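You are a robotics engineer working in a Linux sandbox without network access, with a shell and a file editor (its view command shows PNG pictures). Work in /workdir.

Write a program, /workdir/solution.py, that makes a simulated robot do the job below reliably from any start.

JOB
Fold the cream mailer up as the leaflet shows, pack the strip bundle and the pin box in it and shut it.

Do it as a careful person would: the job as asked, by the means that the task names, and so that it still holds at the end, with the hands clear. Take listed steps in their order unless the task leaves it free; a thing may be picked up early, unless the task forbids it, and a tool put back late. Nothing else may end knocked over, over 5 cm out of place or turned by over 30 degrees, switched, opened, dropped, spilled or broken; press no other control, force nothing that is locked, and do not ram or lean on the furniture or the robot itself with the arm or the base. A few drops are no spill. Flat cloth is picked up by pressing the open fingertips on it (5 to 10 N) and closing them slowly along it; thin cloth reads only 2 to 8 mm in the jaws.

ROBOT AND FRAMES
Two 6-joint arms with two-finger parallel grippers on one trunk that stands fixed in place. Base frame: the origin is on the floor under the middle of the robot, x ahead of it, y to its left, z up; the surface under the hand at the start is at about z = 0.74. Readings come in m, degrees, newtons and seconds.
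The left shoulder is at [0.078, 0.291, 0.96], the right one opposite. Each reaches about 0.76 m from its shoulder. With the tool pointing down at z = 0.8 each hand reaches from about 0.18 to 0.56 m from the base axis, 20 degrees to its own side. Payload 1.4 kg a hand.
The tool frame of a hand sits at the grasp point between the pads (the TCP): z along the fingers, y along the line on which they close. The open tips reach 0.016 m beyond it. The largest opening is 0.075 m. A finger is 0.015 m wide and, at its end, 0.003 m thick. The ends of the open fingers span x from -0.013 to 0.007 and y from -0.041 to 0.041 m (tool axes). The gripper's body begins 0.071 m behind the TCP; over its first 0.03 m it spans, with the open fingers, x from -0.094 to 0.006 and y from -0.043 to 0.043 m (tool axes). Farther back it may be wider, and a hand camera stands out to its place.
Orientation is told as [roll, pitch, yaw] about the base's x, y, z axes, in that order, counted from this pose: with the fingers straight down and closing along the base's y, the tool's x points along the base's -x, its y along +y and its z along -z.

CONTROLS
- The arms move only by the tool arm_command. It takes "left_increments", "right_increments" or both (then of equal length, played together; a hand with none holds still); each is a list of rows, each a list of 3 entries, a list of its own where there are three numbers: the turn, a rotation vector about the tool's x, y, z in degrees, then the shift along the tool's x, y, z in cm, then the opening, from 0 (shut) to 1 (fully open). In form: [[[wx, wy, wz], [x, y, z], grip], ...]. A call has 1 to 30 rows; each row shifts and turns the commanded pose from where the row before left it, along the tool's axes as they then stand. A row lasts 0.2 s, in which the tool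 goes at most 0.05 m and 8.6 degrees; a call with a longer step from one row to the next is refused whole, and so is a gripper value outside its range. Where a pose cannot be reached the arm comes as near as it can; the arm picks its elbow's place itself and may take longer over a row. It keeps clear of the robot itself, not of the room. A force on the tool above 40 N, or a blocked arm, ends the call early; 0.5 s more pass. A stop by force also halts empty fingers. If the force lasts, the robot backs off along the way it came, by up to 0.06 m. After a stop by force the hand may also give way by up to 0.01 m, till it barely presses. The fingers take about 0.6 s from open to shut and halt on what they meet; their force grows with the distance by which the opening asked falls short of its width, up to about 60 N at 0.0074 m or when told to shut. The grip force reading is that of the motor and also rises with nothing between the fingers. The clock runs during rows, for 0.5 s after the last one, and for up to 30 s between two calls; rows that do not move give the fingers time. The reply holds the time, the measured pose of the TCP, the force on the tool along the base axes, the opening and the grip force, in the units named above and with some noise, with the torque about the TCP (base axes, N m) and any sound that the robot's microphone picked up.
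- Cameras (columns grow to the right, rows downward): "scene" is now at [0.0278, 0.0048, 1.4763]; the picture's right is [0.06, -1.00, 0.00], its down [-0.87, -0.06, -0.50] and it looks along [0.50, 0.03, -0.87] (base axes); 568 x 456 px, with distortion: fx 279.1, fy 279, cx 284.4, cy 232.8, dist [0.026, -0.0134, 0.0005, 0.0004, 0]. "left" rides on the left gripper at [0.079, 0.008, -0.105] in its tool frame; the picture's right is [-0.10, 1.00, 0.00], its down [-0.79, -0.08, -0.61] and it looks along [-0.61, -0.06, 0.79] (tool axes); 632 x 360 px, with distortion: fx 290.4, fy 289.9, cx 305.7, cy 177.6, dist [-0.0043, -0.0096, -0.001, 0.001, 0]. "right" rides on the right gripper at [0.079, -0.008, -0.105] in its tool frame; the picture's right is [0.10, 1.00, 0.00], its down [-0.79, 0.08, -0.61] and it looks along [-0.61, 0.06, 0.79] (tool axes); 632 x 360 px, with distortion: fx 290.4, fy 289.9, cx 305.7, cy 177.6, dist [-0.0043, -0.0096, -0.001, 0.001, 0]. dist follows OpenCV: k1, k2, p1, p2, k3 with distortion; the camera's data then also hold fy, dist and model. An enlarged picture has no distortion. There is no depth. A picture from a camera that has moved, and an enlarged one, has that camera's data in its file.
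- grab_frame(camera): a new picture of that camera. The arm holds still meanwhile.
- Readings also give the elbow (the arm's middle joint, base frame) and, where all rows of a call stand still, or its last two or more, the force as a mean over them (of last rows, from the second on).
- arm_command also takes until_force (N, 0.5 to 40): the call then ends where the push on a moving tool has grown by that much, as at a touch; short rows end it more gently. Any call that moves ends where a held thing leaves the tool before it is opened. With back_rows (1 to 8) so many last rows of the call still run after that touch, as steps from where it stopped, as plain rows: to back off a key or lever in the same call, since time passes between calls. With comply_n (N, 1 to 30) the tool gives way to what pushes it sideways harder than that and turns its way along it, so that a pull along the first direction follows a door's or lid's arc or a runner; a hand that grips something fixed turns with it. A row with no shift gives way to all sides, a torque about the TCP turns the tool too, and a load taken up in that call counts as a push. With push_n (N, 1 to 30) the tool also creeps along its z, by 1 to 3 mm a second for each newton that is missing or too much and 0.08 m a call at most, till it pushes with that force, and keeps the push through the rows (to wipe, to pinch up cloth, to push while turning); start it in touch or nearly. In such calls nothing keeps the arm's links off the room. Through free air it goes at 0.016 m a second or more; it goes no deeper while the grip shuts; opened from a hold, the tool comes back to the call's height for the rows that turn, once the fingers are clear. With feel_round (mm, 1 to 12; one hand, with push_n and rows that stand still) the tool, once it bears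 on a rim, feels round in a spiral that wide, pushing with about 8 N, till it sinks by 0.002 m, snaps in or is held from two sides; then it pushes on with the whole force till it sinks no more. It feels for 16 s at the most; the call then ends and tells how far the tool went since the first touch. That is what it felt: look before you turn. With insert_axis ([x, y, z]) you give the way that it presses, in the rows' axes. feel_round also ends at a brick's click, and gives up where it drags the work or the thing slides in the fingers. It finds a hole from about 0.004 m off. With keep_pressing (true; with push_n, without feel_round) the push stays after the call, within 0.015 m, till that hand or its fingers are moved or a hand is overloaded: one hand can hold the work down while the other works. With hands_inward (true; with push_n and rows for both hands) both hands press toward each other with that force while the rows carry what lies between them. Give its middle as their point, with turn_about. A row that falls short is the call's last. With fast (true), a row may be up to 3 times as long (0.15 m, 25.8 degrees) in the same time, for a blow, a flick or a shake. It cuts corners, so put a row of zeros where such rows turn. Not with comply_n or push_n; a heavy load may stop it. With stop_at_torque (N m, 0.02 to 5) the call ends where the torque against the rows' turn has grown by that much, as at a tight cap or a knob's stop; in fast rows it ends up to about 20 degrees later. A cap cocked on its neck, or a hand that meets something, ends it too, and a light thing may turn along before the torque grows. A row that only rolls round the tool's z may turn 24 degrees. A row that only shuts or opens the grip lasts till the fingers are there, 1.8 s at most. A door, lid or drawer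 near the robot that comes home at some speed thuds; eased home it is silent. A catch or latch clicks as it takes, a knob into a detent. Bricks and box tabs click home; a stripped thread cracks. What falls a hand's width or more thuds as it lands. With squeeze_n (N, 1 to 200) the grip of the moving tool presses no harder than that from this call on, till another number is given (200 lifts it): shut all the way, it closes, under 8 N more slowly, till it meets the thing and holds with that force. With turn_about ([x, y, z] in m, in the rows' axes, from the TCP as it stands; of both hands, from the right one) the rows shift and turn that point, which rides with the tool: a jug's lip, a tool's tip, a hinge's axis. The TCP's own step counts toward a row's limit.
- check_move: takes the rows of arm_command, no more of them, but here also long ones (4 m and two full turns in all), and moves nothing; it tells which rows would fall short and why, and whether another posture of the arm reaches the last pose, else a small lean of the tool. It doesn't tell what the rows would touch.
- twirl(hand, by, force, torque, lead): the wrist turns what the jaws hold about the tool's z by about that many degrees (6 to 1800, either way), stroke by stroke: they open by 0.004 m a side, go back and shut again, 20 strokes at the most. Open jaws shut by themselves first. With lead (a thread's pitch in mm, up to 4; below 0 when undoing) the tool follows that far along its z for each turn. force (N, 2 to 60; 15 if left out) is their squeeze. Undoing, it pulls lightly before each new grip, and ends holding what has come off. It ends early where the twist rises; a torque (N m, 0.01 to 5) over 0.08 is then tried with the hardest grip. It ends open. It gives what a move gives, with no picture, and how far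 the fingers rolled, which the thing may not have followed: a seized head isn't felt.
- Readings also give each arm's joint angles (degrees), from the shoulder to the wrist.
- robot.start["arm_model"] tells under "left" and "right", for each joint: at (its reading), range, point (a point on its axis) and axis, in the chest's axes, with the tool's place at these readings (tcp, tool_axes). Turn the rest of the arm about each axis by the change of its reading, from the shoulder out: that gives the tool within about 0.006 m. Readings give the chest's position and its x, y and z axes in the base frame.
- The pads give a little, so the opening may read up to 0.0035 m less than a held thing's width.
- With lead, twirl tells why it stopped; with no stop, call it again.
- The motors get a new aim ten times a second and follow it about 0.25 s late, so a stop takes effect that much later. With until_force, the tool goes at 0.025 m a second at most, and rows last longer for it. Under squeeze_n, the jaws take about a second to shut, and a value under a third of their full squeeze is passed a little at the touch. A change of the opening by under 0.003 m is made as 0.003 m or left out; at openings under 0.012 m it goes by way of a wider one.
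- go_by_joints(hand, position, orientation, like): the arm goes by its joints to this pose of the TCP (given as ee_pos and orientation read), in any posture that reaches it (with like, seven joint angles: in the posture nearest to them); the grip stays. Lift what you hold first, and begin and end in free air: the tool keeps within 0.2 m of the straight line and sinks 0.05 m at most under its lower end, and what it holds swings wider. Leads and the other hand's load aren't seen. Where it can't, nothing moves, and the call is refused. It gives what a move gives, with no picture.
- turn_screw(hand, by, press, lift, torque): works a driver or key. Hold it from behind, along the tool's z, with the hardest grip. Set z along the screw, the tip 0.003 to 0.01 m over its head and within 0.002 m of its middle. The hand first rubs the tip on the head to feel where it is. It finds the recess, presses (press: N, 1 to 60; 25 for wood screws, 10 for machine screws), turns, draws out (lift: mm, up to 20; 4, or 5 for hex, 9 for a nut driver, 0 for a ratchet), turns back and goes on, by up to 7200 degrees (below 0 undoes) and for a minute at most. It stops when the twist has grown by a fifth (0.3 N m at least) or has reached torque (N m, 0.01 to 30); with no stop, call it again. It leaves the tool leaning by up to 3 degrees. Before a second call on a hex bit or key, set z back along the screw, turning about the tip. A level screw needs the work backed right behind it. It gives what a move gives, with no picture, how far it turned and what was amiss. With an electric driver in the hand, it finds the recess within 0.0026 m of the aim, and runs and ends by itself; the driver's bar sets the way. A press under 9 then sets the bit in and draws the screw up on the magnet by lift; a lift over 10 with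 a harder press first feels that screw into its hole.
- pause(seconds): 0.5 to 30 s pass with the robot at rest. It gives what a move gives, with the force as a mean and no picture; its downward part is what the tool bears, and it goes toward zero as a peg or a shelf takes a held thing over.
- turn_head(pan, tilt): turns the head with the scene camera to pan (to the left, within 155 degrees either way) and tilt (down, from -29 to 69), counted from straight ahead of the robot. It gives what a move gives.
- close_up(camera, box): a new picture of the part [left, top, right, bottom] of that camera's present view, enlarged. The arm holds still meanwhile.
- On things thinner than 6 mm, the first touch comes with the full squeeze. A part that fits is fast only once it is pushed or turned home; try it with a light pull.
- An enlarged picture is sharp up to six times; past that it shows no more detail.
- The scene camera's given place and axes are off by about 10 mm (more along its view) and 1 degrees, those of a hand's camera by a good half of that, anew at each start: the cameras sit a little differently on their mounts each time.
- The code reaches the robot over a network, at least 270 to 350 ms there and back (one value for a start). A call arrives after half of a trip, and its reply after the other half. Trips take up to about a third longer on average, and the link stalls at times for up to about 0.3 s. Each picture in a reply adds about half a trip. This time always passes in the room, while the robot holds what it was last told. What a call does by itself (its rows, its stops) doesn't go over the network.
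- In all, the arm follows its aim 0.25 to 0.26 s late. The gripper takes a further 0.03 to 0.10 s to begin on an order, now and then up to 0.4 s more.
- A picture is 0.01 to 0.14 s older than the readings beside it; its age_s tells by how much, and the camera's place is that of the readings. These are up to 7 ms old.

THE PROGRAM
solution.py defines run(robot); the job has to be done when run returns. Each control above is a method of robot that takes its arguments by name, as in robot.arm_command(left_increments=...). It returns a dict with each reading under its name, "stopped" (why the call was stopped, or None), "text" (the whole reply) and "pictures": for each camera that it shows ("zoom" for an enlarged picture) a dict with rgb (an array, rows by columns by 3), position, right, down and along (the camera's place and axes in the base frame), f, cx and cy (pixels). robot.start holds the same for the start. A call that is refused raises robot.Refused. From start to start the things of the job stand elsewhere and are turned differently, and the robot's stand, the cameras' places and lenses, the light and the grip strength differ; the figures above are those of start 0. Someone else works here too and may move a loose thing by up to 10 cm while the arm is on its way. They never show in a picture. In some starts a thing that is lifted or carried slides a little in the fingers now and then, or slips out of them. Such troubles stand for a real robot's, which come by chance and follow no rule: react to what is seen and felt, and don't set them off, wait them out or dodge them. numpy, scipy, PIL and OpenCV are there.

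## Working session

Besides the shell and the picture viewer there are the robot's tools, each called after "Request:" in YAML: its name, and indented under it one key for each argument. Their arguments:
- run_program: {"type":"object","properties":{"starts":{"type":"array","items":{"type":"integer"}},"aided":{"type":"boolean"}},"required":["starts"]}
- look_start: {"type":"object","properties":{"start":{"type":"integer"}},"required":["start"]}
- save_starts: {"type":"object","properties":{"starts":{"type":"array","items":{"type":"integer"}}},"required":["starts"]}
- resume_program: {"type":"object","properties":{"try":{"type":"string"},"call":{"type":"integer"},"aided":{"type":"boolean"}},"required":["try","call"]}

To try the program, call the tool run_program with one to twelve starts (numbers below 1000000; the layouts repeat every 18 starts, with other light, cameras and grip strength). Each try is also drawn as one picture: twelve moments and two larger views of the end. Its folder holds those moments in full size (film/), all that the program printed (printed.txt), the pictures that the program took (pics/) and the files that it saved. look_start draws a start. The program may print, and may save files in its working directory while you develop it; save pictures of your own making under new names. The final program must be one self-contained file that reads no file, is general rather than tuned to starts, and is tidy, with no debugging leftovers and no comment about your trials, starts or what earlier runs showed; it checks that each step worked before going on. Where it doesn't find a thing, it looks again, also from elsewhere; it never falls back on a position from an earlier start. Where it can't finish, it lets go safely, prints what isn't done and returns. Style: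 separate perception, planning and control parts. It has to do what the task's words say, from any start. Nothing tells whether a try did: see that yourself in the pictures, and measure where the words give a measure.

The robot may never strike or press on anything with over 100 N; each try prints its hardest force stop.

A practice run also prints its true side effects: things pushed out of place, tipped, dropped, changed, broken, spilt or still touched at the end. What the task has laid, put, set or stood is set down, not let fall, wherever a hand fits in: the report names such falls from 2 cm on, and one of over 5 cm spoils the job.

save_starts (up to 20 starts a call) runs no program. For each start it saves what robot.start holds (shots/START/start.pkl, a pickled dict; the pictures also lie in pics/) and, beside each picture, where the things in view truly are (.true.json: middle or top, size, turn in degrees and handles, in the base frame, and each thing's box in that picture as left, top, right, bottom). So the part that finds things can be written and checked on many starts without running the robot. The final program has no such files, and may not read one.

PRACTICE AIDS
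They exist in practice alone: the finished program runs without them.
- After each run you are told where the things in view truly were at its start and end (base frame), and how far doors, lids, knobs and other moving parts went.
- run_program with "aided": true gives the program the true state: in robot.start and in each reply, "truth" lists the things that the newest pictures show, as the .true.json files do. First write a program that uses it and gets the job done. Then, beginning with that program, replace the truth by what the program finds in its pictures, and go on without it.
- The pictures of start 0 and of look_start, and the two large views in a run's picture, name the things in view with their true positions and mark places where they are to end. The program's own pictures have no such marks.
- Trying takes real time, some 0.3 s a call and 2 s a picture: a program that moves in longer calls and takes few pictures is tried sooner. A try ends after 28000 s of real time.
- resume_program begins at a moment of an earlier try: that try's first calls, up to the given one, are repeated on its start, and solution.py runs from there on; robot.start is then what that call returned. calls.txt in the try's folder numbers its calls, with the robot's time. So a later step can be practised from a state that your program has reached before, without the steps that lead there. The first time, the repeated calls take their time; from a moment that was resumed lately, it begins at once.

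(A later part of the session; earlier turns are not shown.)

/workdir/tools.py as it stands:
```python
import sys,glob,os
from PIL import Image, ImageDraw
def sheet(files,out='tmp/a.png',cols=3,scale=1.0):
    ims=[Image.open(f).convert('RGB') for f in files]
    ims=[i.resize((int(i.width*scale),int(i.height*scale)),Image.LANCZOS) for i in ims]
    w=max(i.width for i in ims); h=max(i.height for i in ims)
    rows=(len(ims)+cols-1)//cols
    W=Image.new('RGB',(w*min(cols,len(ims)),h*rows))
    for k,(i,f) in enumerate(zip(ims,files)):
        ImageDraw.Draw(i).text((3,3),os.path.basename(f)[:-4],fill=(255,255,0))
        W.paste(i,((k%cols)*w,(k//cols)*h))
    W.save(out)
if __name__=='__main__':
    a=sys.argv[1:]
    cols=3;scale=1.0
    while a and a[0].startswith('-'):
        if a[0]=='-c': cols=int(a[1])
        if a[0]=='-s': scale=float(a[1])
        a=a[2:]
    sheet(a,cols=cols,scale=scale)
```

Request:
run_program:
  starts: [120,121,122,123,124,125,127,132,134,137]

```text
start 120: the program ran to its end; ended at 774 s after 290 calls; force stops 1, the hardest at 40 N; side effects: none; picture: runs/096_start120/film.png
truly, at the start (base frame, m): cream mailer middle [0.396, 0.21, 0.741], turned 9.0 degrees; strip bundle middle [0.318, -0.092, 0.756], turned 101.0 degrees; cream mailer inside top [0.396, 0.214, 0.743], turned 9.0 degrees; pin box middle [0.406, -0.074, 0.756], turned 94.0 degrees; cream mailer left back ear middle [0.27, 0.276, 0.741], turned to 0.0 degrees (shut 90.0, open 0.0); cream mailer left outer wall middle [0.275, 0.191, 0.741], turned to -0.0 degrees (shut 90.0, open 0.0); cream mailer back wall middle [0.383, 0.295, 0.741], turned to -0.0 degrees (shut 90.0, open 0.0); cream mailer left wall top middle [0.242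, 0.186, 0.741], turned to 0.0 degrees (shut 90.0, open 0.0); cream mailer left lid wing middle [0.267, 0.363, 0.741], turned to 0.0 degrees (shut 90.0, open 0.0); cream mailer left inner wall middle [0.21, 0.181, 0.741], turned to 0.0 degrees (shut 90.0, open 0.0); cream mailer lid middle [0.37, 0.378, 0.741], turned to -0.0 degrees (shut 90.0, open 0.0); cream mailer left front ear middle [0.296, 0.108, 0.741], turned to -0.0 degrees (shut 90.0, open 0.0); cream mailer front wall middle [0.41, 0.125, 0.741], turned to 0.0 degrees (shut 90.0, open 0.0); cream mailer tuck flap middle [0.357, 0.458, 0.741], turned to -0.0 degrees (shut 90.0, open 0.0); cream mailer right back ear middle [0.496, 0.311, 0.741], turned to 0.0 degrees (shut 90.0, open 0.0); cream mailer right lid wing middle [0.472, 0.395, 0.741], turned to 0.0 degrees (shut 90.0, open 0.0)
truly, at the end (base frame, m): cream mailer middle [0.414, 0.198, 0.741], turned -99.0 degrees; pin box middle [0.396, 0.205, 0.751], turned 80.0 degrees; cream mailer left wall top middle [0.429, 0.287, 0.801], turned to 79.0 degrees (shut 90.0, open 0.0); cream mailer left outer wall middle [0.43, 0.291, 0.771], turned to 89.6 degrees (shut 90.0, open 0.0); cream mailer left inner wall middle [0.428, 0.284, 0.773], turned to 100.2 degrees (shut 90.0, open 0.0); cream mailer left lid wing middle [0.428, 0.279, 0.777], turned to 89.8 degrees (shut 90.0, open 0.0); cream mailer front wall middle [0.358, 0.208, 0.771], turned to 89.1 degrees (shut 90.0, open 0.0); cream mailer tuck flap middle [0.361, 0.207, 0.77], turned to 88.5 degrees (shut 90.0, open 0.0); cream mailer lid middle [0.414, 0.198, 0.798], turned to 91.1 degrees (shut 90.0, open 0.0)
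truly, parts that move: cream mailer left back ear turns from 90 (shut) to 0 (open) degrees: 0 at the start, -30 to 159 on the way, 89.5 at the end; cream mailer left outer wall turns from 90 (shut) to 0 (open) degrees: -0 at the start, -0 to 90.4 on the way, 89.6 at the end; cream mailer back wall turns from 90 (shut) to 0 (open) degrees: -0 at the start, -0 to 148.8 on the way, 91.3 at the end; cream mailer left wall top turns from 90 (shut) to 0 (open) degrees: 0 at the start, 0 to 98.2 on the way, 79 at the end; cream mailer left lid wing turns from 90 (shut) to 0 (open) degrees: 0 at the start, -0.3 to 153.4 on the way, 89.8 at the end; cream mailer left inner wall turns from 90 (shut) to 0 (open) degrees: 0 at the start, 0 to 110.3 on the way, 100.2 at the end; cream mailer lid turns from 90 (shut) to 0 (open) degrees: -0 at the start, -10 to 91.1 on the way, 91.1 at the end; cream mailer left front ear turns from 90 (shut) to 0 (open) degrees: -0 at the start, -0 to 168.2 on the way, 89.5 at the end
raise the front wall: the arm was stopped: stopped in row 14 (left hand): the force on the tool passed its limit at 40 N (the readings are from after the stop); the commanded pose is now the measured one
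The mailer is folded, packed and shut.

start 121: the program ran to its end; ended at 748 s after 279 calls; force stops 0; side effects: none; picture: runs/096_start121/film.png
truly, at the start (base frame, m): cream mailer middle [0.359, 0.182, 0.741], turned -30.0 degrees; strip bundle middle [0.409, -0.133, 0.756], turned -95.0 degrees; cream mailer inside top [0.361, 0.185, 0.743], turned -30.0 degrees; pin box middle [0.319, -0.125, 0.756], turned -102.0 degrees; cream mailer back wall middle [0.403, 0.256, 0.741], turned to -0.0 degrees (shut 90.0, open 0.0); cream mailer front wall middle [0.316, 0.108, 0.741], turned to 0.0 degrees (shut 90.0, open 0.0); cream mailer left outer wall middle [0.253, 0.244, 0.741], turned to -0.0 degrees (shut 90.0, open 0.0); cream mailer left back ear middle [0.303, 0.313, 0.741], turned to 0.0 degrees (shut 90.0, open 0.0); cream mailer left front ear middle [0.217, 0.167, 0.741], turned to -0.0 degrees (shut 90.0, open 0.0); cream mailer left wall top middle [0.225, 0.261, 0.741], turned to -0.0 degrees (shut 90.0, open 0.0); cream mailer right outer wall middle [0.465, 0.12, 0.741], turned to -0.0 degrees (shut 90.0, open 0.0); cream mailer right back ear middle [0.501, 0.197, 0.741], turned to 0.0 degrees (shut 90.0, open 0.0); cream mailer right front ear middle [0.416, 0.051, 0.741], turned to -0.0 degrees (shut 90.0, open 0.0); cream mailer left inner wall middle [0.197, 0.277, 0.741], turned to 0.0 degrees (shut 90.0, open 0.0); cream mailer lid middle [0.446, 0.329, 0.741], turned to -0.0 degrees (shut 90.0, open 0.0); cream mailer right wall top middle [0.494, 0.103, 0.741], turned to 0.0 degrees (shut 90.0, open 0.0)
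truly, at the end (base frame, m): cream mailer middle [0.388, 0.189, 0.741], turned -93.0 degrees; pin box middle [0.371, 0.194, 0.751], turned -91.0 degrees; cream mailer left wall top middle [0.393, 0.279, 0.801], turned to 79.3 degrees (shut 90.0, open 0.0); cream mailer left outer wall middle [0.393, 0.282, 0.771], turned to 89.6 degrees (shut 90.0, open 0.0); cream mailer left inner wall middle [0.392, 0.275, 0.773], turned to 99.9 degrees (shut 90.0, open 0.0); cream mailer left lid wing middle [0.393, 0.271, 0.777], turned to 90.0 degrees (shut 90.0, open 0.0); cream mailer front wall middle [0.331, 0.192, 0.771], turned to 89.1 degrees (shut 90.0, open 0.0); cream mailer tuck flap middle [0.334, 0.192, 0.77], turned to 88.5 degrees (shut 90.0, open 0.0); cream mailer lid middle [0.388, 0.189, 0.798], turned to 91.1 degrees (shut 90.0, open 0.0)
truly, parts that move: cream mailer back wall turns from 90 (shut) to 0 (open) degrees: -0 at the start, -0.1 to 149 on the way, 91.3 at the end; cream mailer front wall turns from 90 (shut) to 0 (open) degrees: 0 at the start, 0 to 99.7 on the way, 89.1 at the end; cream mailer left outer wall turns from 90 (shut) to 0 (open) degrees: -0 at the start, -0 to 90.4 on the way, 89.6 at the end; cream mailer left back ear turns from 90 (shut) to 0 (open) degrees: 0 at the start, -30.5 to 159.2 on the way, 89.5 at the end; cream mailer left front ear turns from 90 (shut) to 0 (open) degrees: -0 at the start, -0 to 167.8 on the way, 89.5 at the end; cream mailer left wall top turns from 90 (shut) to 0 (open) degrees: -0 at the start, -0 to 98.1 on the way, 79.3 at the end; cream mailer right outer wall turns from 90 (shut) to 0 (open) degrees: -0 at the start, -0 to 90.4 on the way, 89.6 at the end; cream mailer right back ear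 turns from 90 (shut) to 0 (open) degrees: 0 at the start, -13.8 to 155.7 on the way, 89.5 at the end
The mailer is folded, packed and shut.

start 122: the program ran to its end; ended at 197 s after 76 calls; force stops 0; side effects: none; picture: runs/096_start122/film.png
truly, at the start (base frame, m): cream mailer middle [0.474, 0.283, 0.741], turned 10.0 degrees; strip bundle middle [0.447, -0.03, 0.756], turned 90.0 degrees; cream mailer inside top [0.473, 0.287, 0.743], turned 10.0 degrees; pin box middle [0.537, -0.03, 0.756], turned 83.0 degrees; cream mailer left outer wall middle [0.353, 0.263, 0.741], turned to -0.0 degrees (shut 90.0, open 0.0); cream mailer left wall top middle [0.32, 0.257, 0.741], turned to 0.0 degrees (shut 90.0, open 0.0); cream mailer left back ear middle [0.346, 0.347, 0.741], turned to 0.0 degrees (shut 90.0, open 0.0); cream mailer left inner wall middle [0.288, 0.251, 0.741], turned to 0.0 degrees (shut 90.0, open 0.0); cream mailer left front ear middle [0.375, 0.181, 0.741], turned to -0.0 degrees (shut 90.0, open 0.0); cream mailer back wall middle [0.459, 0.368, 0.741], turned to -0.0 degrees (shut 90.0, open 0.0); cream mailer left lid wing middle [0.342, 0.435, 0.741], turned to 0.0 degrees (shut 90.0, open 0.0); cream mailer front wall middle [0.488, 0.199, 0.741], turned to 0.0 degrees (shut 90.0, open 0.0); cream mailer lid middle [0.445, 0.451, 0.741], turned to -0.0 degrees (shut 90.0, open 0.0); cream mailer right back ear middle [0.572, 0.386, 0.741], turned to 0.0 degrees (shut 90.0, open 0.0); cream mailer right outer wall middle [0.595, 0.304, 0.741], turned to -0.0 degrees (shut 90.0, open 0.0); cream mailer tuck flap middle [0.431, 0.531, 0.741], turned to -0.0 degrees (shut 90.0, open 0.0)
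truly, at the end (base frame, m): cream mailer middle [0.474, 0.283, 0.741], turned 10.0 degrees; strip bundle middle [0.447, -0.03, 0.756], turned 90.0 degrees; cream mailer inside top [0.473, 0.287, 0.743], turned 10.0 degrees; pin box middle [0.537, -0.03, 0.756], turned 83.0 degrees; cream mailer left lid wing middle [0.342, 0.435, 0.741], turned to 0.0 degrees (shut 90.0, open 0.0); cream mailer left back ear middle [0.346, 0.347, 0.741], turned to 0.0 degrees (shut 90.0, open 0.0); cream mailer tuck flap middle [0.431, 0.531, 0.741], turned to -0.0 degrees (shut 90.0, open 0.0); cream mailer lid middle [0.445, 0.451, 0.741], turned to -0.0 degrees (shut 90.0, open 0.0); cream mailer left inner wall middle [0.288, 0.251, 0.741], turned to 0.0 degrees (shut 90.0, open 0.0); cream mailer left wall top middle [0.32, 0.257, 0.741], turned to 0.0 degrees (shut 90.0, open 0.0); cream mailer left outer wall middle [0.353, 0.263, 0.741], turned to -0.0 degrees (shut 90.0, open 0.0); cream mailer back wall middle [0.459, 0.368, 0.741], turned to -0.0 degrees (shut 90.0, open 0.0); cream mailer right lid wing middle [0.547, 0.47, 0.741], turned to 0.0 degrees (shut 90.0, open 0.0)
truly, parts that move: cream mailer left outer wall turns from 90 (shut) to 0 (open) degrees: -0 at the start, -0 to -0 on the way, -0 at the end; cream mailer left wall top turns from 90 (shut) to 0 (open) degrees: 0 at the start, 0 to 0 on the way, 0 at the end; cream mailer left back ear turns from 90 (shut) to 0 (open) degrees: 0 at the start, 0 to 0 on the way, 0 at the end; cream mailer left inner wall turns from 90 (shut) to 0 (open) degrees: 0 at the start, 0 to 0 on the way, 0 at the end; cream mailer left front ear turns from 90 (shut) to 0 (open) degrees: -0 at the start, -0 to -0 on the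 way, -0 at the end; cream mailer back wall turns from 90 (shut) to 0 (open) degrees: -0 at the start, -0 to -0 on the way, -0 at the end; cream mailer left lid wing turns from 90 (shut) to 0 (open) degrees: 0 at the start, 0 to 0 on the way, 0 at the end; cream mailer front wall turns from 90 (shut) to 0 (open) degrees: 0 at the start, 0 to 0 on the way, 0 at the end
calibrate the right arm: the right camera does not make out the mailer
calibrate the right arm: the right camera does not make out the mailer
calibrate the right arm: the right camera does not make out the mailer
calibrate the right arm: the right camera does not make out the mailer
calibrate the right arm: the right camera does not make out the mailer
calibrate the right arm: the right camera does not make out the mailer
Not done: calibrate the right arm; raise the front wall; raise the back wall; fold the right ears in; roll the right wall; fold the left ears in; roll the left wall; pack the strip bundle; pack the pin box; fold the tuck flap; fold the left wing; fold the right wing; shut the lid

start 123: the program ran to its end; ended at 867 s after 331 calls; force stops 2, the hardest at 40 N; side effects: none; picture: runs/096_start123/film.png
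truly, at the start (base frame, m): cream mailer middle [0.33, 0.17, 0.741], turned -126.0 degrees; strip bundle middle [0.324, -0.154, 0.756], turned -35.0 degrees; cream mailer inside top [0.334, 0.168, 0.743], turned -126.0 degrees; pin box middle [0.273, -0.229, 0.756], turned -42.0 degrees; cream mailer back wall middle [0.4, 0.119, 0.741], turned to -0.0 degrees (shut 90.0, open 0.0); black order tray middle [0.296, -0.19, 0.745], turned -38.0 degrees; cream mailer right lid wing middle [0.408, -0.015, 0.741], turned to 0.0 degrees (shut 90.0, open 0.0); cream mailer left outer wall middle [0.403, 0.27, 0.741], turned to -0.0 degrees (shut 90.0, open 0.0); cream mailer front wall middle [0.261, 0.221, 0.741], turned to 0.0 degrees (shut 90.0, open 0.0); cream mailer right back ear middle [0.331, 0.027, 0.741], turned to 0.0 degrees (shut 90.0, open 0.0); cream mailer left back ear middle [0.466, 0.213, 0.741], turned to 0.0 degrees (shut 90.0, open 0.0); cream mailer right outer wall middle [0.258, 0.071, 0.741], turned to -0.0 degrees (shut 90.0, open 0.0); cream mailer left wall top middle [0.422, 0.296, 0.741], turned to 0.0 degrees (shut 90.0, open 0.0); cream mailer lid middle [0.468, 0.07, 0.741], turned to -0.0 degrees (shut 90.0, open 0.0); cream mailer left front ear middle [0.33, 0.313, 0.741], turned to -0.0 degrees (shut 90.0, open 0.0); cream mailer right inner wall middle [0.22, 0.018, 0.741], turned to 0.0 degrees (shut 90.0, open 0.0)
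truly, at the end (base frame, m): cream mailer middle [0.394, 0.199, 0.741], turned -94.0 degrees; pin box middle [0.376, 0.2, 0.751], turned 84.0 degrees; cream mailer left wall top middle [0.401, 0.289, 0.801], turned to 79.0 degrees (shut 90.0, open 0.0); cream mailer left outer wall middle [0.401, 0.292, 0.771], turned to 89.6 degrees (shut 90.0, open 0.0); cream mailer left inner wall middle [0.401, 0.285, 0.773], turned to 100.2 degrees (shut 90.0, open 0.0); cream mailer left lid wing middle [0.401, 0.28, 0.777], turned to 90.9 degrees (shut 90.0, open 0.0); cream mailer front wall middle [0.338, 0.203, 0.771], turned to 89.1 degrees (shut 90.0, open 0.0); cream mailer tuck flap middle [0.341, 0.203, 0.77], turned to 88.5 degrees (shut 90.0, open 0.0); black order tray middle [0.296, -0.19, 0.745], turned -38.0 degrees; cream mailer lid middle [0.395, 0.199, 0.798], turned to 91.1 degrees (shut 90.0, open 0.0)
truly, parts that move: cream mailer back wall turns from 90 (shut) to 0 (open) degrees: -0 at the start, -0 to 148.4 on the way, 91.3 at the end; cream mailer right lid wing turns from 90 (shut) to 0 (open) degrees: 0 at the start, 0 to 152.9 on the way, 89.7 at the end; cream mailer left outer wall turns from 90 (shut) to 0 (open) degrees: -0 at the start, -0 to 90.5 on the way, 89.6 at the end; cream mailer front wall turns from 90 (shut) to 0 (open) degrees: 0 at the start, 0 to 101 on the way, 89.1 at the end; cream mailer right back ear turns from 90 (shut) to 0 (open) degrees: 0 at the start, -12.4 to 158.2 on the way, 89.5 at the end; cream mailer left back ear turns from 90 (shut) to 0 (open) degrees: 0 at the start, -28.2 to 162.7 on the way, 89.5 at the end; cream mailer right outer wall turns from 90 (shut) to 0 (open) degrees: -0 at the start,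 -0 to 90.4 on the way, 89.6 at the end; cream mailer left wall top turns from 90 (shut) to 0 (open) degrees: 0 at the start, -0.2 to 98.8 on the way, 79 at the end
raise the front wall: the arm was stopped: stopped in row 14 (left hand): the force on the tool passed its limit at 40 N (the readings are from after the stop); the commanded pose is now the measured one
raise the front wall: the arm was stopped: stopped in row 5 (left hand): the force on the tool passed its limit at 40 N (the readings are from after the stop); the commanded pose is now the measured one
The mailer is folded, packed and shut.

start 124: the program ran to its end; ended at 803 s after 300 calls; force stops 0; side effects: none; picture: runs/096_start124/film.png
truly, at the start (base frame, m): cream mailer middle [0.365, 0.235, 0.741], turned -33.0 degrees; strip bundle middle [0.405, -0.117, 0.756], turned -153.0 degrees; cream mailer inside top [0.367, 0.239, 0.743], turned -33.0 degrees; pin box middle [0.364, -0.036, 0.756], turned -160.0 degrees; cream mailer front wall middle [0.318, 0.164, 0.741], turned to 0.0 degrees (shut 90.0, open 0.0); cream mailer left outer wall middle [0.262, 0.303, 0.741], turned to -0.0 degrees (shut 90.0, open 0.0); cream mailer left front ear middle [0.222, 0.228, 0.741], turned to -0.0 degrees (shut 90.0, open 0.0); cream mailer left wall top middle [0.235, 0.321, 0.741], turned to 0.0 degrees (shut 90.0, open 0.0); cream mailer back wall middle [0.412, 0.307, 0.741], turned to -0.0 degrees (shut 90.0, open 0.0); cream mailer left back ear middle [0.316, 0.369, 0.741], turned to 0.0 degrees (shut 90.0, open 0.0); cream mailer left inner wall middle [0.208, 0.339, 0.741], turned to 0.0 degrees (shut 90.0, open 0.0); cream mailer right outer wall middle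 [0.468, 0.168, 0.741], turned to -0.0 degrees (shut 90.0, open 0.0); cream mailer right front ear middle [0.414, 0.102, 0.741], turned to -0.0 degrees (shut 90.0, open 0.0); cream mailer right back ear middle [0.507, 0.243, 0.741], turned to 0.0 degrees (shut 90.0, open 0.0); cream mailer lid middle [0.459, 0.378, 0.741], turned to -0.0 degrees (shut 90.0, open 0.0); cream mailer right wall top middle [0.495, 0.15, 0.741], turned to 0.0 degrees (shut 90.0, open 0.0)
truly, at the end (base frame, m): cream mailer middle [0.403, 0.18, 0.741], turned -95.0 degrees; pin box middle [0.388, 0.19, 0.751], turned -99.0 degrees; cream mailer left wall top middle [0.41, 0.269, 0.801], turned to 80.3 degrees (shut 90.0, open 0.0); cream mailer left outer wall middle [0.41, 0.273, 0.771], turned to 89.6 degrees (shut 90.0, open 0.0); cream mailer left inner wall middle [0.41, 0.266, 0.773], turned to 98.9 degrees (shut 90.0, open 0.0); cream mailer left lid wing middle [0.41, 0.261, 0.777], turned to 90.5 degrees (shut 90.0, open 0.0); cream mailer front wall middle [0.346, 0.184, 0.771], turned to 89.1 degrees (shut 90.0, open 0.0); cream mailer tuck flap middle [0.349, 0.184, 0.77], turned to 88.5 degrees (shut 90.0, open 0.0); cream mailer lid middle [0.403, 0.18, 0.798], turned to 91.1 degrees (shut 90.0, open 0.0)
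truly, parts that move: cream mailer front wall turns from 90 (shut) to 0 (open) degrees: 0 at the start, 0 to 101.1 on the way, 89.1 at the end; cream mailer left outer wall turns from 90 (shut) to 0 (open) degrees: -0 at the start, -0 to 90.4 on the way, 89.6 at the end; cream mailer left front ear turns from 90 (shut) to 0 (open) degrees: -0 at the start, -0 to 163.7 on the way, 89.5 at the end; cream mailer left wall top turns from 90 (shut) to 0 (open) degrees: 0 at the start, 0 to 98.3 on the way, 80.3 at the end; cream mailer back wall turns from 90 (shut) to 0 (open) degrees: -0 at the start, -0 to 148.5 on the way, 91.3 at the end; cream mailer left back ear turns from 90 (shut) to 0 (open) degrees: 0 at the start, -28.5 to 160.6 on the way, 89.5 at the end; cream mailer left inner wall turns from 90 (shut) to 0 (open) degrees: 0 at the start, 0 to 106 on the way, 98.9 at the end; cream mailer right outer wall turns from 90 (shut) to 0 (open) degrees: -0 at the start, -0 to 90.4 on the way, 89.6 at the end
The mailer is folded, packed and shut.

start 125: the program ran to its end; ended at 734 s after 276 calls; force stops 0; side effects: none; picture: runs/096_start125/film.png
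truly, at the start (base frame, m): cream mailer middle [0.431, 0.253, 0.741], turned 24.0 degrees; strip bundle middle [0.418, -0.074, 0.756], turned -153.0 degrees; cream mailer inside top [0.43, 0.257, 0.743], turned 24.0 degrees; pin box middle [0.376, 0.006, 0.756], turned -160.0 degrees; cream mailer left back ear middle [0.292, 0.283, 0.741], turned to 0.0 degrees (shut 90.0, open 0.0); cream mailer left outer wall middle [0.319, 0.202, 0.741], turned to -0.0 degrees (shut 90.0, open 0.0); cream mailer back wall middle [0.396, 0.332, 0.741], turned to -0.0 degrees (shut 90.0, open 0.0); cream mailer left lid wing middle [0.267, 0.367, 0.741], turned to 0.0 degrees (shut 90.0, open 0.0); cream mailer left wall top middle [0.289, 0.189, 0.741], turned to 0.0 degrees (shut 90.0, open 0.0); cream mailer left inner wall middle [0.26, 0.176, 0.741], turned to 0.0 degrees (shut 90.0, open 0.0); cream mailer lid middle [0.362, 0.408, 0.741], turned to -0.0 degrees (shut 90.0, open 0.0); cream mailer left front ear middle [0.361, 0.129, 0.741], turned to -0.0 degrees (shut 90.0, open 0.0); cream mailer front wall middle [0.467, 0.175, 0.741], turned to 0.0 degrees (shut 90.0, open 0.0); cream mailer tuck flap middle [0.328, 0.482, 0.741], turned to -0.0 degrees (shut 90.0, open 0.0); cream mailer right back ear middle [0.501, 0.377, 0.741], turned to 0.0 degrees (shut 90.0, open 0.0); cream mailer right lid wing middle [0.456, 0.452, 0.741], turned to 0.0 degrees (shut 90.0, open 0.0)
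truly, at the end (base frame, m): cream mailer middle [0.408, 0.206, 0.741], turned -96.0 degrees; pin box middle [0.394, 0.22, 0.751], turned -98.0 degrees; cream mailer left wall top middle [0.418, 0.295, 0.801], turned to 79.4 degrees (shut 90.0, open 0.0); cream mailer left outer wall middle [0.418, 0.299, 0.771], turned to 89.6 degrees (shut 90.0, open 0.0); cream mailer left inner wall middle [0.418, 0.292, 0.773], turned to 99.7 degrees (shut 90.0, open 0.0); cream mailer left lid wing middle [0.417, 0.286, 0.777], turned to 92.6 degrees (shut 90.0, open 0.0); cream mailer front wall middle [0.352, 0.212, 0.771], turned to 89.1 degrees (shut 90.0, open 0.0); cream mailer tuck flap middle [0.355, 0.212, 0.77], turned to 88.5 degrees (shut 90.0, open 0.0); cream mailer lid middle [0.408, 0.206, 0.798], turned to 91.1 degrees (shut 90.0, open 0.0)
truly, parts that move: cream mailer left back ear turns from 90 (shut) to 0 (open) degrees: 0 at the start, -29 to 161.8 on the way, 89.5 at the end; cream mailer left outer wall turns from 90 (shut) to 0 (open) degrees: -0 at the start, -0 to 90.4 on the way, 89.6 at the end; cream mailer back wall turns from 90 (shut) to 0 (open) degrees: -0 at the start, -0 to 148.6 on the way, 91.3 at the end; cream mailer left lid wing turns from 90 (shut) to 0 (open) degrees: 0 at the start, -0.9 to 157.9 on the way, 92.6 at the end; cream mailer left wall top turns from 90 (shut) to 0 (open) degrees: 0 at the start, 0 to 98.4 on the way, 79.4 at the end; cream mailer left inner wall turns from 90 (shut) to 0 (open) degrees: 0 at the start, 0 to 109.2 on the way, 99.7 at the end; cream mailer lid turns from 90 (shut) to 0 (open) degrees: -0 at the start, -10.7 to 91.1 on the way, 91.1 at the end; cream mailer left front ear turns from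 90 (shut) to 0 (open) degrees: -0 at the start, -0 to 165.6 on the way, 89.5 at the end
The mailer is folded, packed and shut.

start 127: the program ran to its end; ended at 870 s after 329 calls; force stops 0; side effects: none; picture: runs/096_start127/film.png
truly, at the start (base frame, m): cream mailer middle [0.453, 0.214, 0.741], turned -110.0 degrees; strip bundle middle [0.465, -0.153, 0.756], turned -76.0 degrees; cream mailer inside top [0.457, 0.212, 0.743], turned -110.0 degrees; pin box middle [0.377, -0.175, 0.756], turned -83.0 degrees; cream mailer right front ear middle [0.334, 0.135, 0.741], turned to -0.0 degrees (shut 90.0, open 0.0); cream mailer front wall middle [0.373, 0.244, 0.741], turned to 0.0 degrees (shut 90.0, open 0.0); cream mailer right outer wall middle [0.41, 0.098, 0.741], turned to -0.0 degrees (shut 90.0, open 0.0); cream mailer right wall top middle [0.399, 0.068, 0.741], turned to 0.0 degrees (shut 90.0, open 0.0); cream mailer right inner wall middle [0.387, 0.037, 0.741], turned to 0.0 degrees (shut 90.0, open 0.0); cream mailer left front ear middle [0.414, 0.351, 0.741], turned to -0.0 degrees (shut 90.0, open 0.0); cream mailer right back ear middle [0.492, 0.076, 0.741], turned to 0.0 degrees (shut 90.0, open 0.0); cream mailer back wall middle [0.534, 0.184, 0.741], turned to -0.0 degrees (shut 90.0, open 0.0); cream mailer left outer wall middle [0.496, 0.329, 0.741], turned to -0.0 degrees (shut 90.0, open 0.0); cream mailer left wall top middle [0.507, 0.36, 0.741], turned to 0.0 degrees (shut 90.0, open 0.0); cream mailer left back ear middle [0.572, 0.292, 0.741], turned to 0.0 degrees (shut 90.0, open 0.0); cream mailer left inner wall middle [0.519, 0.39, 0.741], turned to 0.0 degrees (shut 90.0, open 0.0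)
truly, at the end (base frame, m): cream mailer middle [0.394, 0.191, 0.741], turned -91.0 degrees; pin box middle [0.38, 0.193, 0.751], turned -92.0 degrees; cream mailer left wall top middle [0.395, 0.281, 0.801], turned to 80.3 degrees (shut 90.0, open 0.0); cream mailer left outer wall middle [0.395, 0.285, 0.771], turned to 89.6 degrees (shut 90.0, open 0.0); cream mailer left inner wall middle [0.395, 0.278, 0.773], turned to 98.9 degrees (shut 90.0, open 0.0); cream mailer left lid wing middle [0.395, 0.272, 0.777], turned to 93.9 degrees (shut 90.0, open 0.0); cream mailer front wall middle [0.337, 0.192, 0.771], turned to 89.1 degrees (shut 90.0, open 0.0); cream mailer tuck flap middle [0.34, 0.192, 0.77], turned to 88.5 degrees (shut 90.0, open 0.0); cream mailer lid middle [0.394, 0.191, 0.798], turned to 91.1 degrees (shut 90.0, open 0.0)
truly, parts that move: cream mailer right front ear turns from 90 (shut) to 0 (open) degrees: -0 at the start, -0 to 162.2 on the way, 89.5 at the end; cream mailer front wall turns from 90 (shut) to 0 (open) degrees: 0 at the start, 0 to 102.1 on the way, 89.1 at the end; cream mailer right outer wall turns from 90 (shut) to 0 (open) degrees: -0 at the start, -0 to 90.4 on the way, 89.6 at the end; cream mailer right wall top turns from 90 (shut) to 0 (open) degrees: 0 at the start, 0 to 97.7 on the way, 80.6 at the end; cream mailer right inner wall turns from 90 (shut) to 0 (open) degrees: 0 at the start, 0 to 110.3 on the way, 98.6 at the end; cream mailer left front ear turns from 90 (shut) to 0 (open) degrees: -0 at the start, -0 to 164.9 on the way, 89.5 at the end; cream mailer right back ear turns from 90 (shut) to 0 (open) degrees: 0 at the start, -13.3 to 156.7 on the way, 89.5 at the end; cream mailer back wall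 turns from 90 (shut) to 0 (open) degrees: -0 at the start, -0 to 148.7 on the way, 91.3 at the end
pack the pin box: the right hand does not hold the pin box
pack the pin box: the right hand does not hold the pin box
The mailer is folded, packed and shut.

start 132: the program ran to its end; ended at 788 s after 294 calls; force stops 0; side effects: none; picture: runs/096_start132/film.png
truly, at the start (base frame, m): cream mailer middle [0.508, 0.181, 0.741], turned 74.0 degrees; strip bundle middle [0.49, -0.152, 0.756], turned -31.0 degrees; cream mailer inside top [0.504, 0.182, 0.743], turned 74.0 degrees; pin box middle [0.444, -0.229, 0.756], turned -38.0 degrees; cream mailer right lid wing middle [0.373, 0.329, 0.741], turned to 0.0 degrees (shut 90.0, open 0.0); cream mailer tuck flap middle [0.267, 0.252, 0.741], turned to -0.0 degrees (shut 90.0, open 0.0); cream mailer right back ear middle [0.459, 0.315, 0.741], turned to 0.0 degrees (shut 90.0, open 0.0); cream mailer lid middle [0.345, 0.229, 0.741], turned to -0.0 degrees (shut 90.0, open 0.0); cream mailer back wall middle [0.425, 0.206, 0.741], turned to -0.0 degrees (shut 90.0, open 0.0); cream mailer right inner wall middle [0.561, 0.362, 0.741], turned to 0.0 degrees (shut 90.0, open 0.0); black order tray middle [0.465, -0.189, 0.745], turned -34.0 degrees; cream mailer right wall top middle [0.552, 0.331, 0.741], turned to 0.0 degrees (shut 90.0, open 0.0); cream mailer right outer wall middle [0.543, 0.299, 0.741], turned to -0.0 degrees (shut 90.0, open 0.0); cream mailer left lid wing middle [0.314, 0.13, 0.741], turned to 0.0 degrees (shut 90.0, open 0.0)
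truly, at the end (base frame, m): cream mailer middle [0.399, 0.181, 0.741], turned -95.0 degrees; pin box middle [0.384, 0.184, 0.751], turned 85.0 degrees; cream mailer left wall top middle [0.406, 0.271, 0.801], turned to 79.9 degrees (shut 90.0, open 0.0); cream mailer left outer wall middle [0.406, 0.274, 0.771], turned to 89.6 degrees (shut 90.0, open 0.0); cream mailer left inner wall middle [0.406, 0.267, 0.773], turned to 99.3 degrees (shut 90.0, open 0.0); cream mailer left lid wing middle [0.406, 0.263, 0.777], turned to 89.3 degrees (shut 90.0, open 0.0); cream mailer front wall middle [0.342, 0.185, 0.771], turned to 89.1 degrees (shut 90.0, open 0.0); cream mailer tuck flap middle [0.345, 0.185, 0.77], turned to 88.5 degrees (shut 90.0, open 0.0); cream mailer lid middle [0.399, 0.181, 0.798], turned to 91.1 degrees (shut 90.0, open 0.0)
truly, parts that move: cream mailer right lid wing turns from 90 (shut) to 0 (open) degrees: 0 at the start, 0 to 150.8 on the way, 89 at the end; cream mailer tuck flap turns from 90 (shut) to 0 (open) degrees: -0 at the start, -0.8 to 132.1 on the way, 88.5 at the end; cream mailer right back ear turns from 90 (shut) to 0 (open) degrees: 0 at the start, -12.9 to 155.9 on the way, 89.5 at the end; cream mailer lid turns from 90 (shut) to 0 (open) degrees: -0 at the start, -10.4 to 91.1 on the way, 91.1 at the end; cream mailer back wall turns from 90 (shut) to 0 (open) degrees: -0 at the start, -0.1 to 148.5 on the way, 91.3 at the end; cream mailer right inner wall turns from 90 (shut) to 0 (open) degrees: 0 at the start, 0 to 109.5 on the way, 98.6 at the end; cream mailer right wall top turns from 90 (shut) to 0 (open) degrees: 0 at the start, 0 to 92.5 on the way, 80.6 at the end; cream mailer right outer wall turns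 from 90 (shut) to 0 (open) degrees: -0 at the start, -0 to 90.4 on the way, 89.6 at the end
The mailer is folded, packed and shut.

start 134: the program ran to its end; ended at 784 s after 295 calls; force stops 0; side effects: none; picture: runs/096_start134/film.png
truly, at the start (base frame, m): cream mailer middle [0.345, 0.287, 0.741], turned -81.0 degrees; strip bundle middle [0.272, -0.118, 0.756], turned 133.0 degrees; cream mailer inside top [0.349, 0.288, 0.743], turned -81.0 degrees; pin box middle [0.337, -0.055, 0.756], turned 126.0 degrees; cream mailer left outer wall middle [0.327, 0.409, 0.741], turned to -0.0 degrees (shut 90.0, open 0.0); cream mailer left wall top middle [0.322, 0.441, 0.741], turned to 0.0 degrees (shut 90.0, open 0.0); cream mailer left back ear middle [0.411, 0.414, 0.741], turned to 0.0 degrees (shut 90.0, open 0.0); cream mailer left front ear middle [0.244, 0.388, 0.741], turned to -0.0 degrees (shut 90.0, open 0.0); cream mailer left inner wall middle [0.317, 0.473, 0.741], turned to 0.0 degrees (shut 90.0, open 0.0); cream mailer back wall middle [0.43, 0.3, 0.741], turned to -0.0 degrees (shut 90.0, open 0.0); cream mailer front wall middle [0.261, 0.274, 0.741], turned to 0.0 degrees (shut 90.0, open 0.0); cream mailer left lid wing middle [0.499, 0.416, 0.741], turned to 0.0 degrees (shut 90.0, open 0.0); cream mailer lid middle [0.514, 0.313, 0.741], turned to -0.0 degrees (shut 90.0, open 0.0); cream mailer right outer wall middle [0.364, 0.166, 0.741], turned to -0.0 degrees (shut 90.0, open 0.0); cream mailer right back ear middle [0.446, 0.187, 0.741], turned to 0.0 degrees (shut 90.0, open 0.0); cream mailer right front ear middle [0.279, 0.161, 0.741], turned to -0.0 degrees (shut 90.0, open 0.0)
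truly, at the end (base frame, m): cream mailer middle [0.394, 0.197, 0.741], turned -98.0 degrees; pin box middle [0.38, 0.212, 0.751], turned 80.0 degrees; cream mailer left wall top middle [0.408, 0.286, 0.801], turned to 79.8 degrees (shut 90.0, open 0.0); cream mailer left outer wall middle [0.408, 0.29, 0.771], turned to 89.6 degrees (shut 90.0, open 0.0); cream mailer left inner wall middle [0.407, 0.283, 0.773], turned to 99.3 degrees (shut 90.0, open 0.0); cream mailer left lid wing middle [0.406, 0.276, 0.777], turned to 95.0 degrees (shut 90.0, open 0.0); cream mailer front wall middle [0.338, 0.205, 0.771], turned to 89.1 degrees (shut 90.0, open 0.0); cream mailer tuck flap middle [0.341, 0.205, 0.77], turned to 88.4 degrees (shut 90.0, open 0.0); cream mailer lid middle [0.395, 0.197, 0.798], turned to 91.1 degrees (shut 90.0, open 0.0)
truly, parts that move: cream mailer left outer wall turns from 90 (shut) to 0 (open) degrees: -0 at the start, -0 to 90.5 on the way, 89.6 at the end; cream mailer left wall top turns from 90 (shut) to 0 (open) degrees: 0 at the start, 0 to 98.9 on the way, 79.8 at the end; cream mailer left back ear turns from 90 (shut) to 0 (open) degrees: 0 at the start, -28.4 to 163.1 on the way, 89.5 at the end; cream mailer left front ear turns from 90 (shut) to 0 (open) degrees: -0 at the start, -0 to 167.6 on the way, 89.5 at the end; cream mailer left inner wall turns from 90 (shut) to 0 (open) degrees: 0 at the start, -0.1 to 110.2 on the way, 99.3 at the end; cream mailer back wall turns from 90 (shut) to 0 (open) degrees: -0 at the start, -0 to 148.4 on the way, 91.3 at the end; cream mailer front wall turns from 90 (shut) to 0 (open) degrees: 0 at the start, -0.1 to 98.3 on the way, 89.1 at the end; cream mailer left lid wing turns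 from 90 (shut) to 0 (open) degrees: 0 at the start, -1.1 to 161.3 on the way, 95 at the end
The mailer is folded, packed and shut.

start 137: the program ran to its end; ended at 749 s after 264 calls; force stops 0; side effects: none; picture: runs/096_start137/film.png
truly, at the start (base frame, m): cream mailer middle [0.47, 0.144, 0.741], turned -21.0 degrees; strip bundle middle [0.501, -0.158, 0.756], turned -35.0 degrees; cream mailer inside top [0.472, 0.148, 0.743], turned -21.0 degrees; pin box middle [0.449, -0.232, 0.756], turned -42.0 degrees; cream mailer left lid wing middle [0.435, 0.341, 0.741], turned to 0.0 degrees (shut 90.0, open 0.0); cream mailer left back ear middle [0.394, 0.265, 0.741], turned to 0.0 degrees (shut 90.0, open 0.0); cream mailer tuck flap middle [0.561, 0.379, 0.741], turned to -0.0 degrees (shut 90.0, open 0.0); cream mailer lid middle [0.532, 0.303, 0.741], turned to -0.0 degrees (shut 90.0, open 0.0); cream mailer left inner wall middle [0.295, 0.212, 0.741], turned to -0.0 degrees (shut 90.0, open 0.0); cream mailer left wall top middle [0.325, 0.2, 0.741], turned to -0.0 degrees (shut 90.0, open 0.0); black order tray middle [0.473, -0.194, 0.745], turned -38.0 degrees; cream mailer left outer wall middle [0.356, 0.189, 0.741], turned to -0.0 degrees (shut 90.0, open 0.0); cream mailer back wall middle [0.501, 0.225, 0.741], turned to -0.0 degrees (shut 90.0, open 0.0)
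truly, at the end (base frame, m): cream mailer middle [0.384, 0.205, 0.741], turned -89.0 degrees; pin box middle [0.368, 0.208, 0.751], turned 91.0 degrees; cream mailer left wall top middle [0.382, 0.295, 0.801], turned to 81.2 degrees (shut 90.0, open 0.0); cream mailer left outer wall middle [0.382, 0.298, 0.771], turned to 89.6 degrees (shut 90.0, open 0.0); cream mailer left inner wall middle [0.382, 0.291, 0.773], turned to 98.0 degrees (shut 90.0, open 0.0); cream mailer left lid wing middle [0.382, 0.286, 0.777], turned to 91.2 degrees (shut 90.0, open 0.0); cream mailer front wall middle [0.327, 0.204, 0.771], turned to 89.1 degrees (shut 90.0, open 0.0); cream mailer tuck flap middle [0.33, 0.204, 0.77], turned to 88.5 degrees (shut 90.0, open 0.0); cream mailer lid middle [0.384, 0.205, 0.798], turned to 91.1 degrees (shut 90.0, open 0.0); cream mailer back wall middle [0.44, 0.206, 0.771], turned to 91.3 degrees (shut 90.0, open 0.0)
truly, parts that move: cream mailer left lid wing turns from 90 (shut) to 0 (open) degrees: 0 at the start, -0.3 to 155.7 on the way, 91.2 at the end; cream mailer left back ear turns from 90 (shut) to 0 (open) degrees: 0 at the start, -28.7 to 150 on the way, 89.5 at the end; cream mailer tuck flap turns from 90 (shut) to 0 (open) degrees: -0 at the start, -1.4 to 129.2 on the way, 88.5 at the end; cream mailer lid turns from 90 (shut) to 0 (open) degrees: -0 at the start, -9.1 to 91.1 on the way, 91.1 at the end; cream mailer left inner wall turns from 90 (shut) to 0 (open) degrees: -0 at the start, -0.1 to 105.2 on the way, 98 at the end; cream mailer left wall top turns from 90 (shut) to 0 (open) degrees: -0 at the start, -0 to 98.7 on the way, 81.2 at the end; cream mailer left outer wall turns from 90 (shut) to 0 (open)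 degrees: -0 at the start, -0 to 90.4 on the way, 89.6 at the end; cream mailer back wall turns from 90 (shut) to 0 (open) degrees: -0 at the start, -0.1 to 148.5 on the way, 91.3 at the end
The mailer is folded, packed and shut.
```

```bash
cd /workdir && cmp solution.py solution_v15_clean.py; awk '{printf "%s:%s ", $1, $4}' runs/096_start122/calls.txt; echo; ls runs/096_start122/pics | grep png | tr '\n' ' '; python3 tools.py -c 3 -s 0.6 runs/096_start122/film/11_*.png $(ls runs/096_start122/pics/*_right.png | sed -n '2,6p')
```

```text
1:arm_command 2:arm_command 3:turn_head 4:grab_frame 5:close_up 6:arm_command 7:grab_frame 8:grab_frame 9:arm_command 10:grab_frame 11:arm_command 12:grab_frame 13:arm_command 14:grab_frame 15:arm_command 16:arm_command 17:grab_frame 18:arm_command 19:grab_frame 20:arm_command 21:close_up 22:arm_command 23:arm_command 24:grab_frame 25:grab_frame 26:arm_command 27:grab_frame 28:arm_command 29:arm_command 30:arm_command 31:arm_command 32:close_up 33:arm_command 34:arm_command 35:grab_frame 36:grab_frame 37:arm_command 38:arm_command 39:arm_command 40:arm_command 41:close_up 42:arm_command 43:arm_command 44:grab_frame 45:grab_frame 46:arm_command 47:arm_command 48:arm_command 49:arm_command 50:close_up 51:arm_command 52:arm_command 53:grab_frame 54:grab_frame 55:arm_command 56:arm_command 57:arm_command 58:arm_command 59:close_up 60:arm_command 61:arm_command 62:grab_frame 63:grab_frame 64:arm_command 65:arm_command 66:arm_command 67:arm_command 68:close_up 69:arm_command 70:arm_command 71:grab_frame 72:grab_frame 73:arm_command 74:arm_command 75:arm_command 76:arm_command 
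000_left.png 000_right.png 000_scene.png 005_scene.png 006_zoom.png 008_left.png 009_left.png 012_left.png 014_left.png 017_left.png 021_left.png 024_left.png 026_zoom.png 030_right.png 031_right.png 034_right.png 041_zoom.png 045_right.png 046_right.png 053_zoom.png 057_right.png 058_right.png 065_zoom.png 069_right.png 070_right.png 076_zoom.png 080_right.png 081_right.png 087_zoom.png 091_right.png 092_right.png 
```

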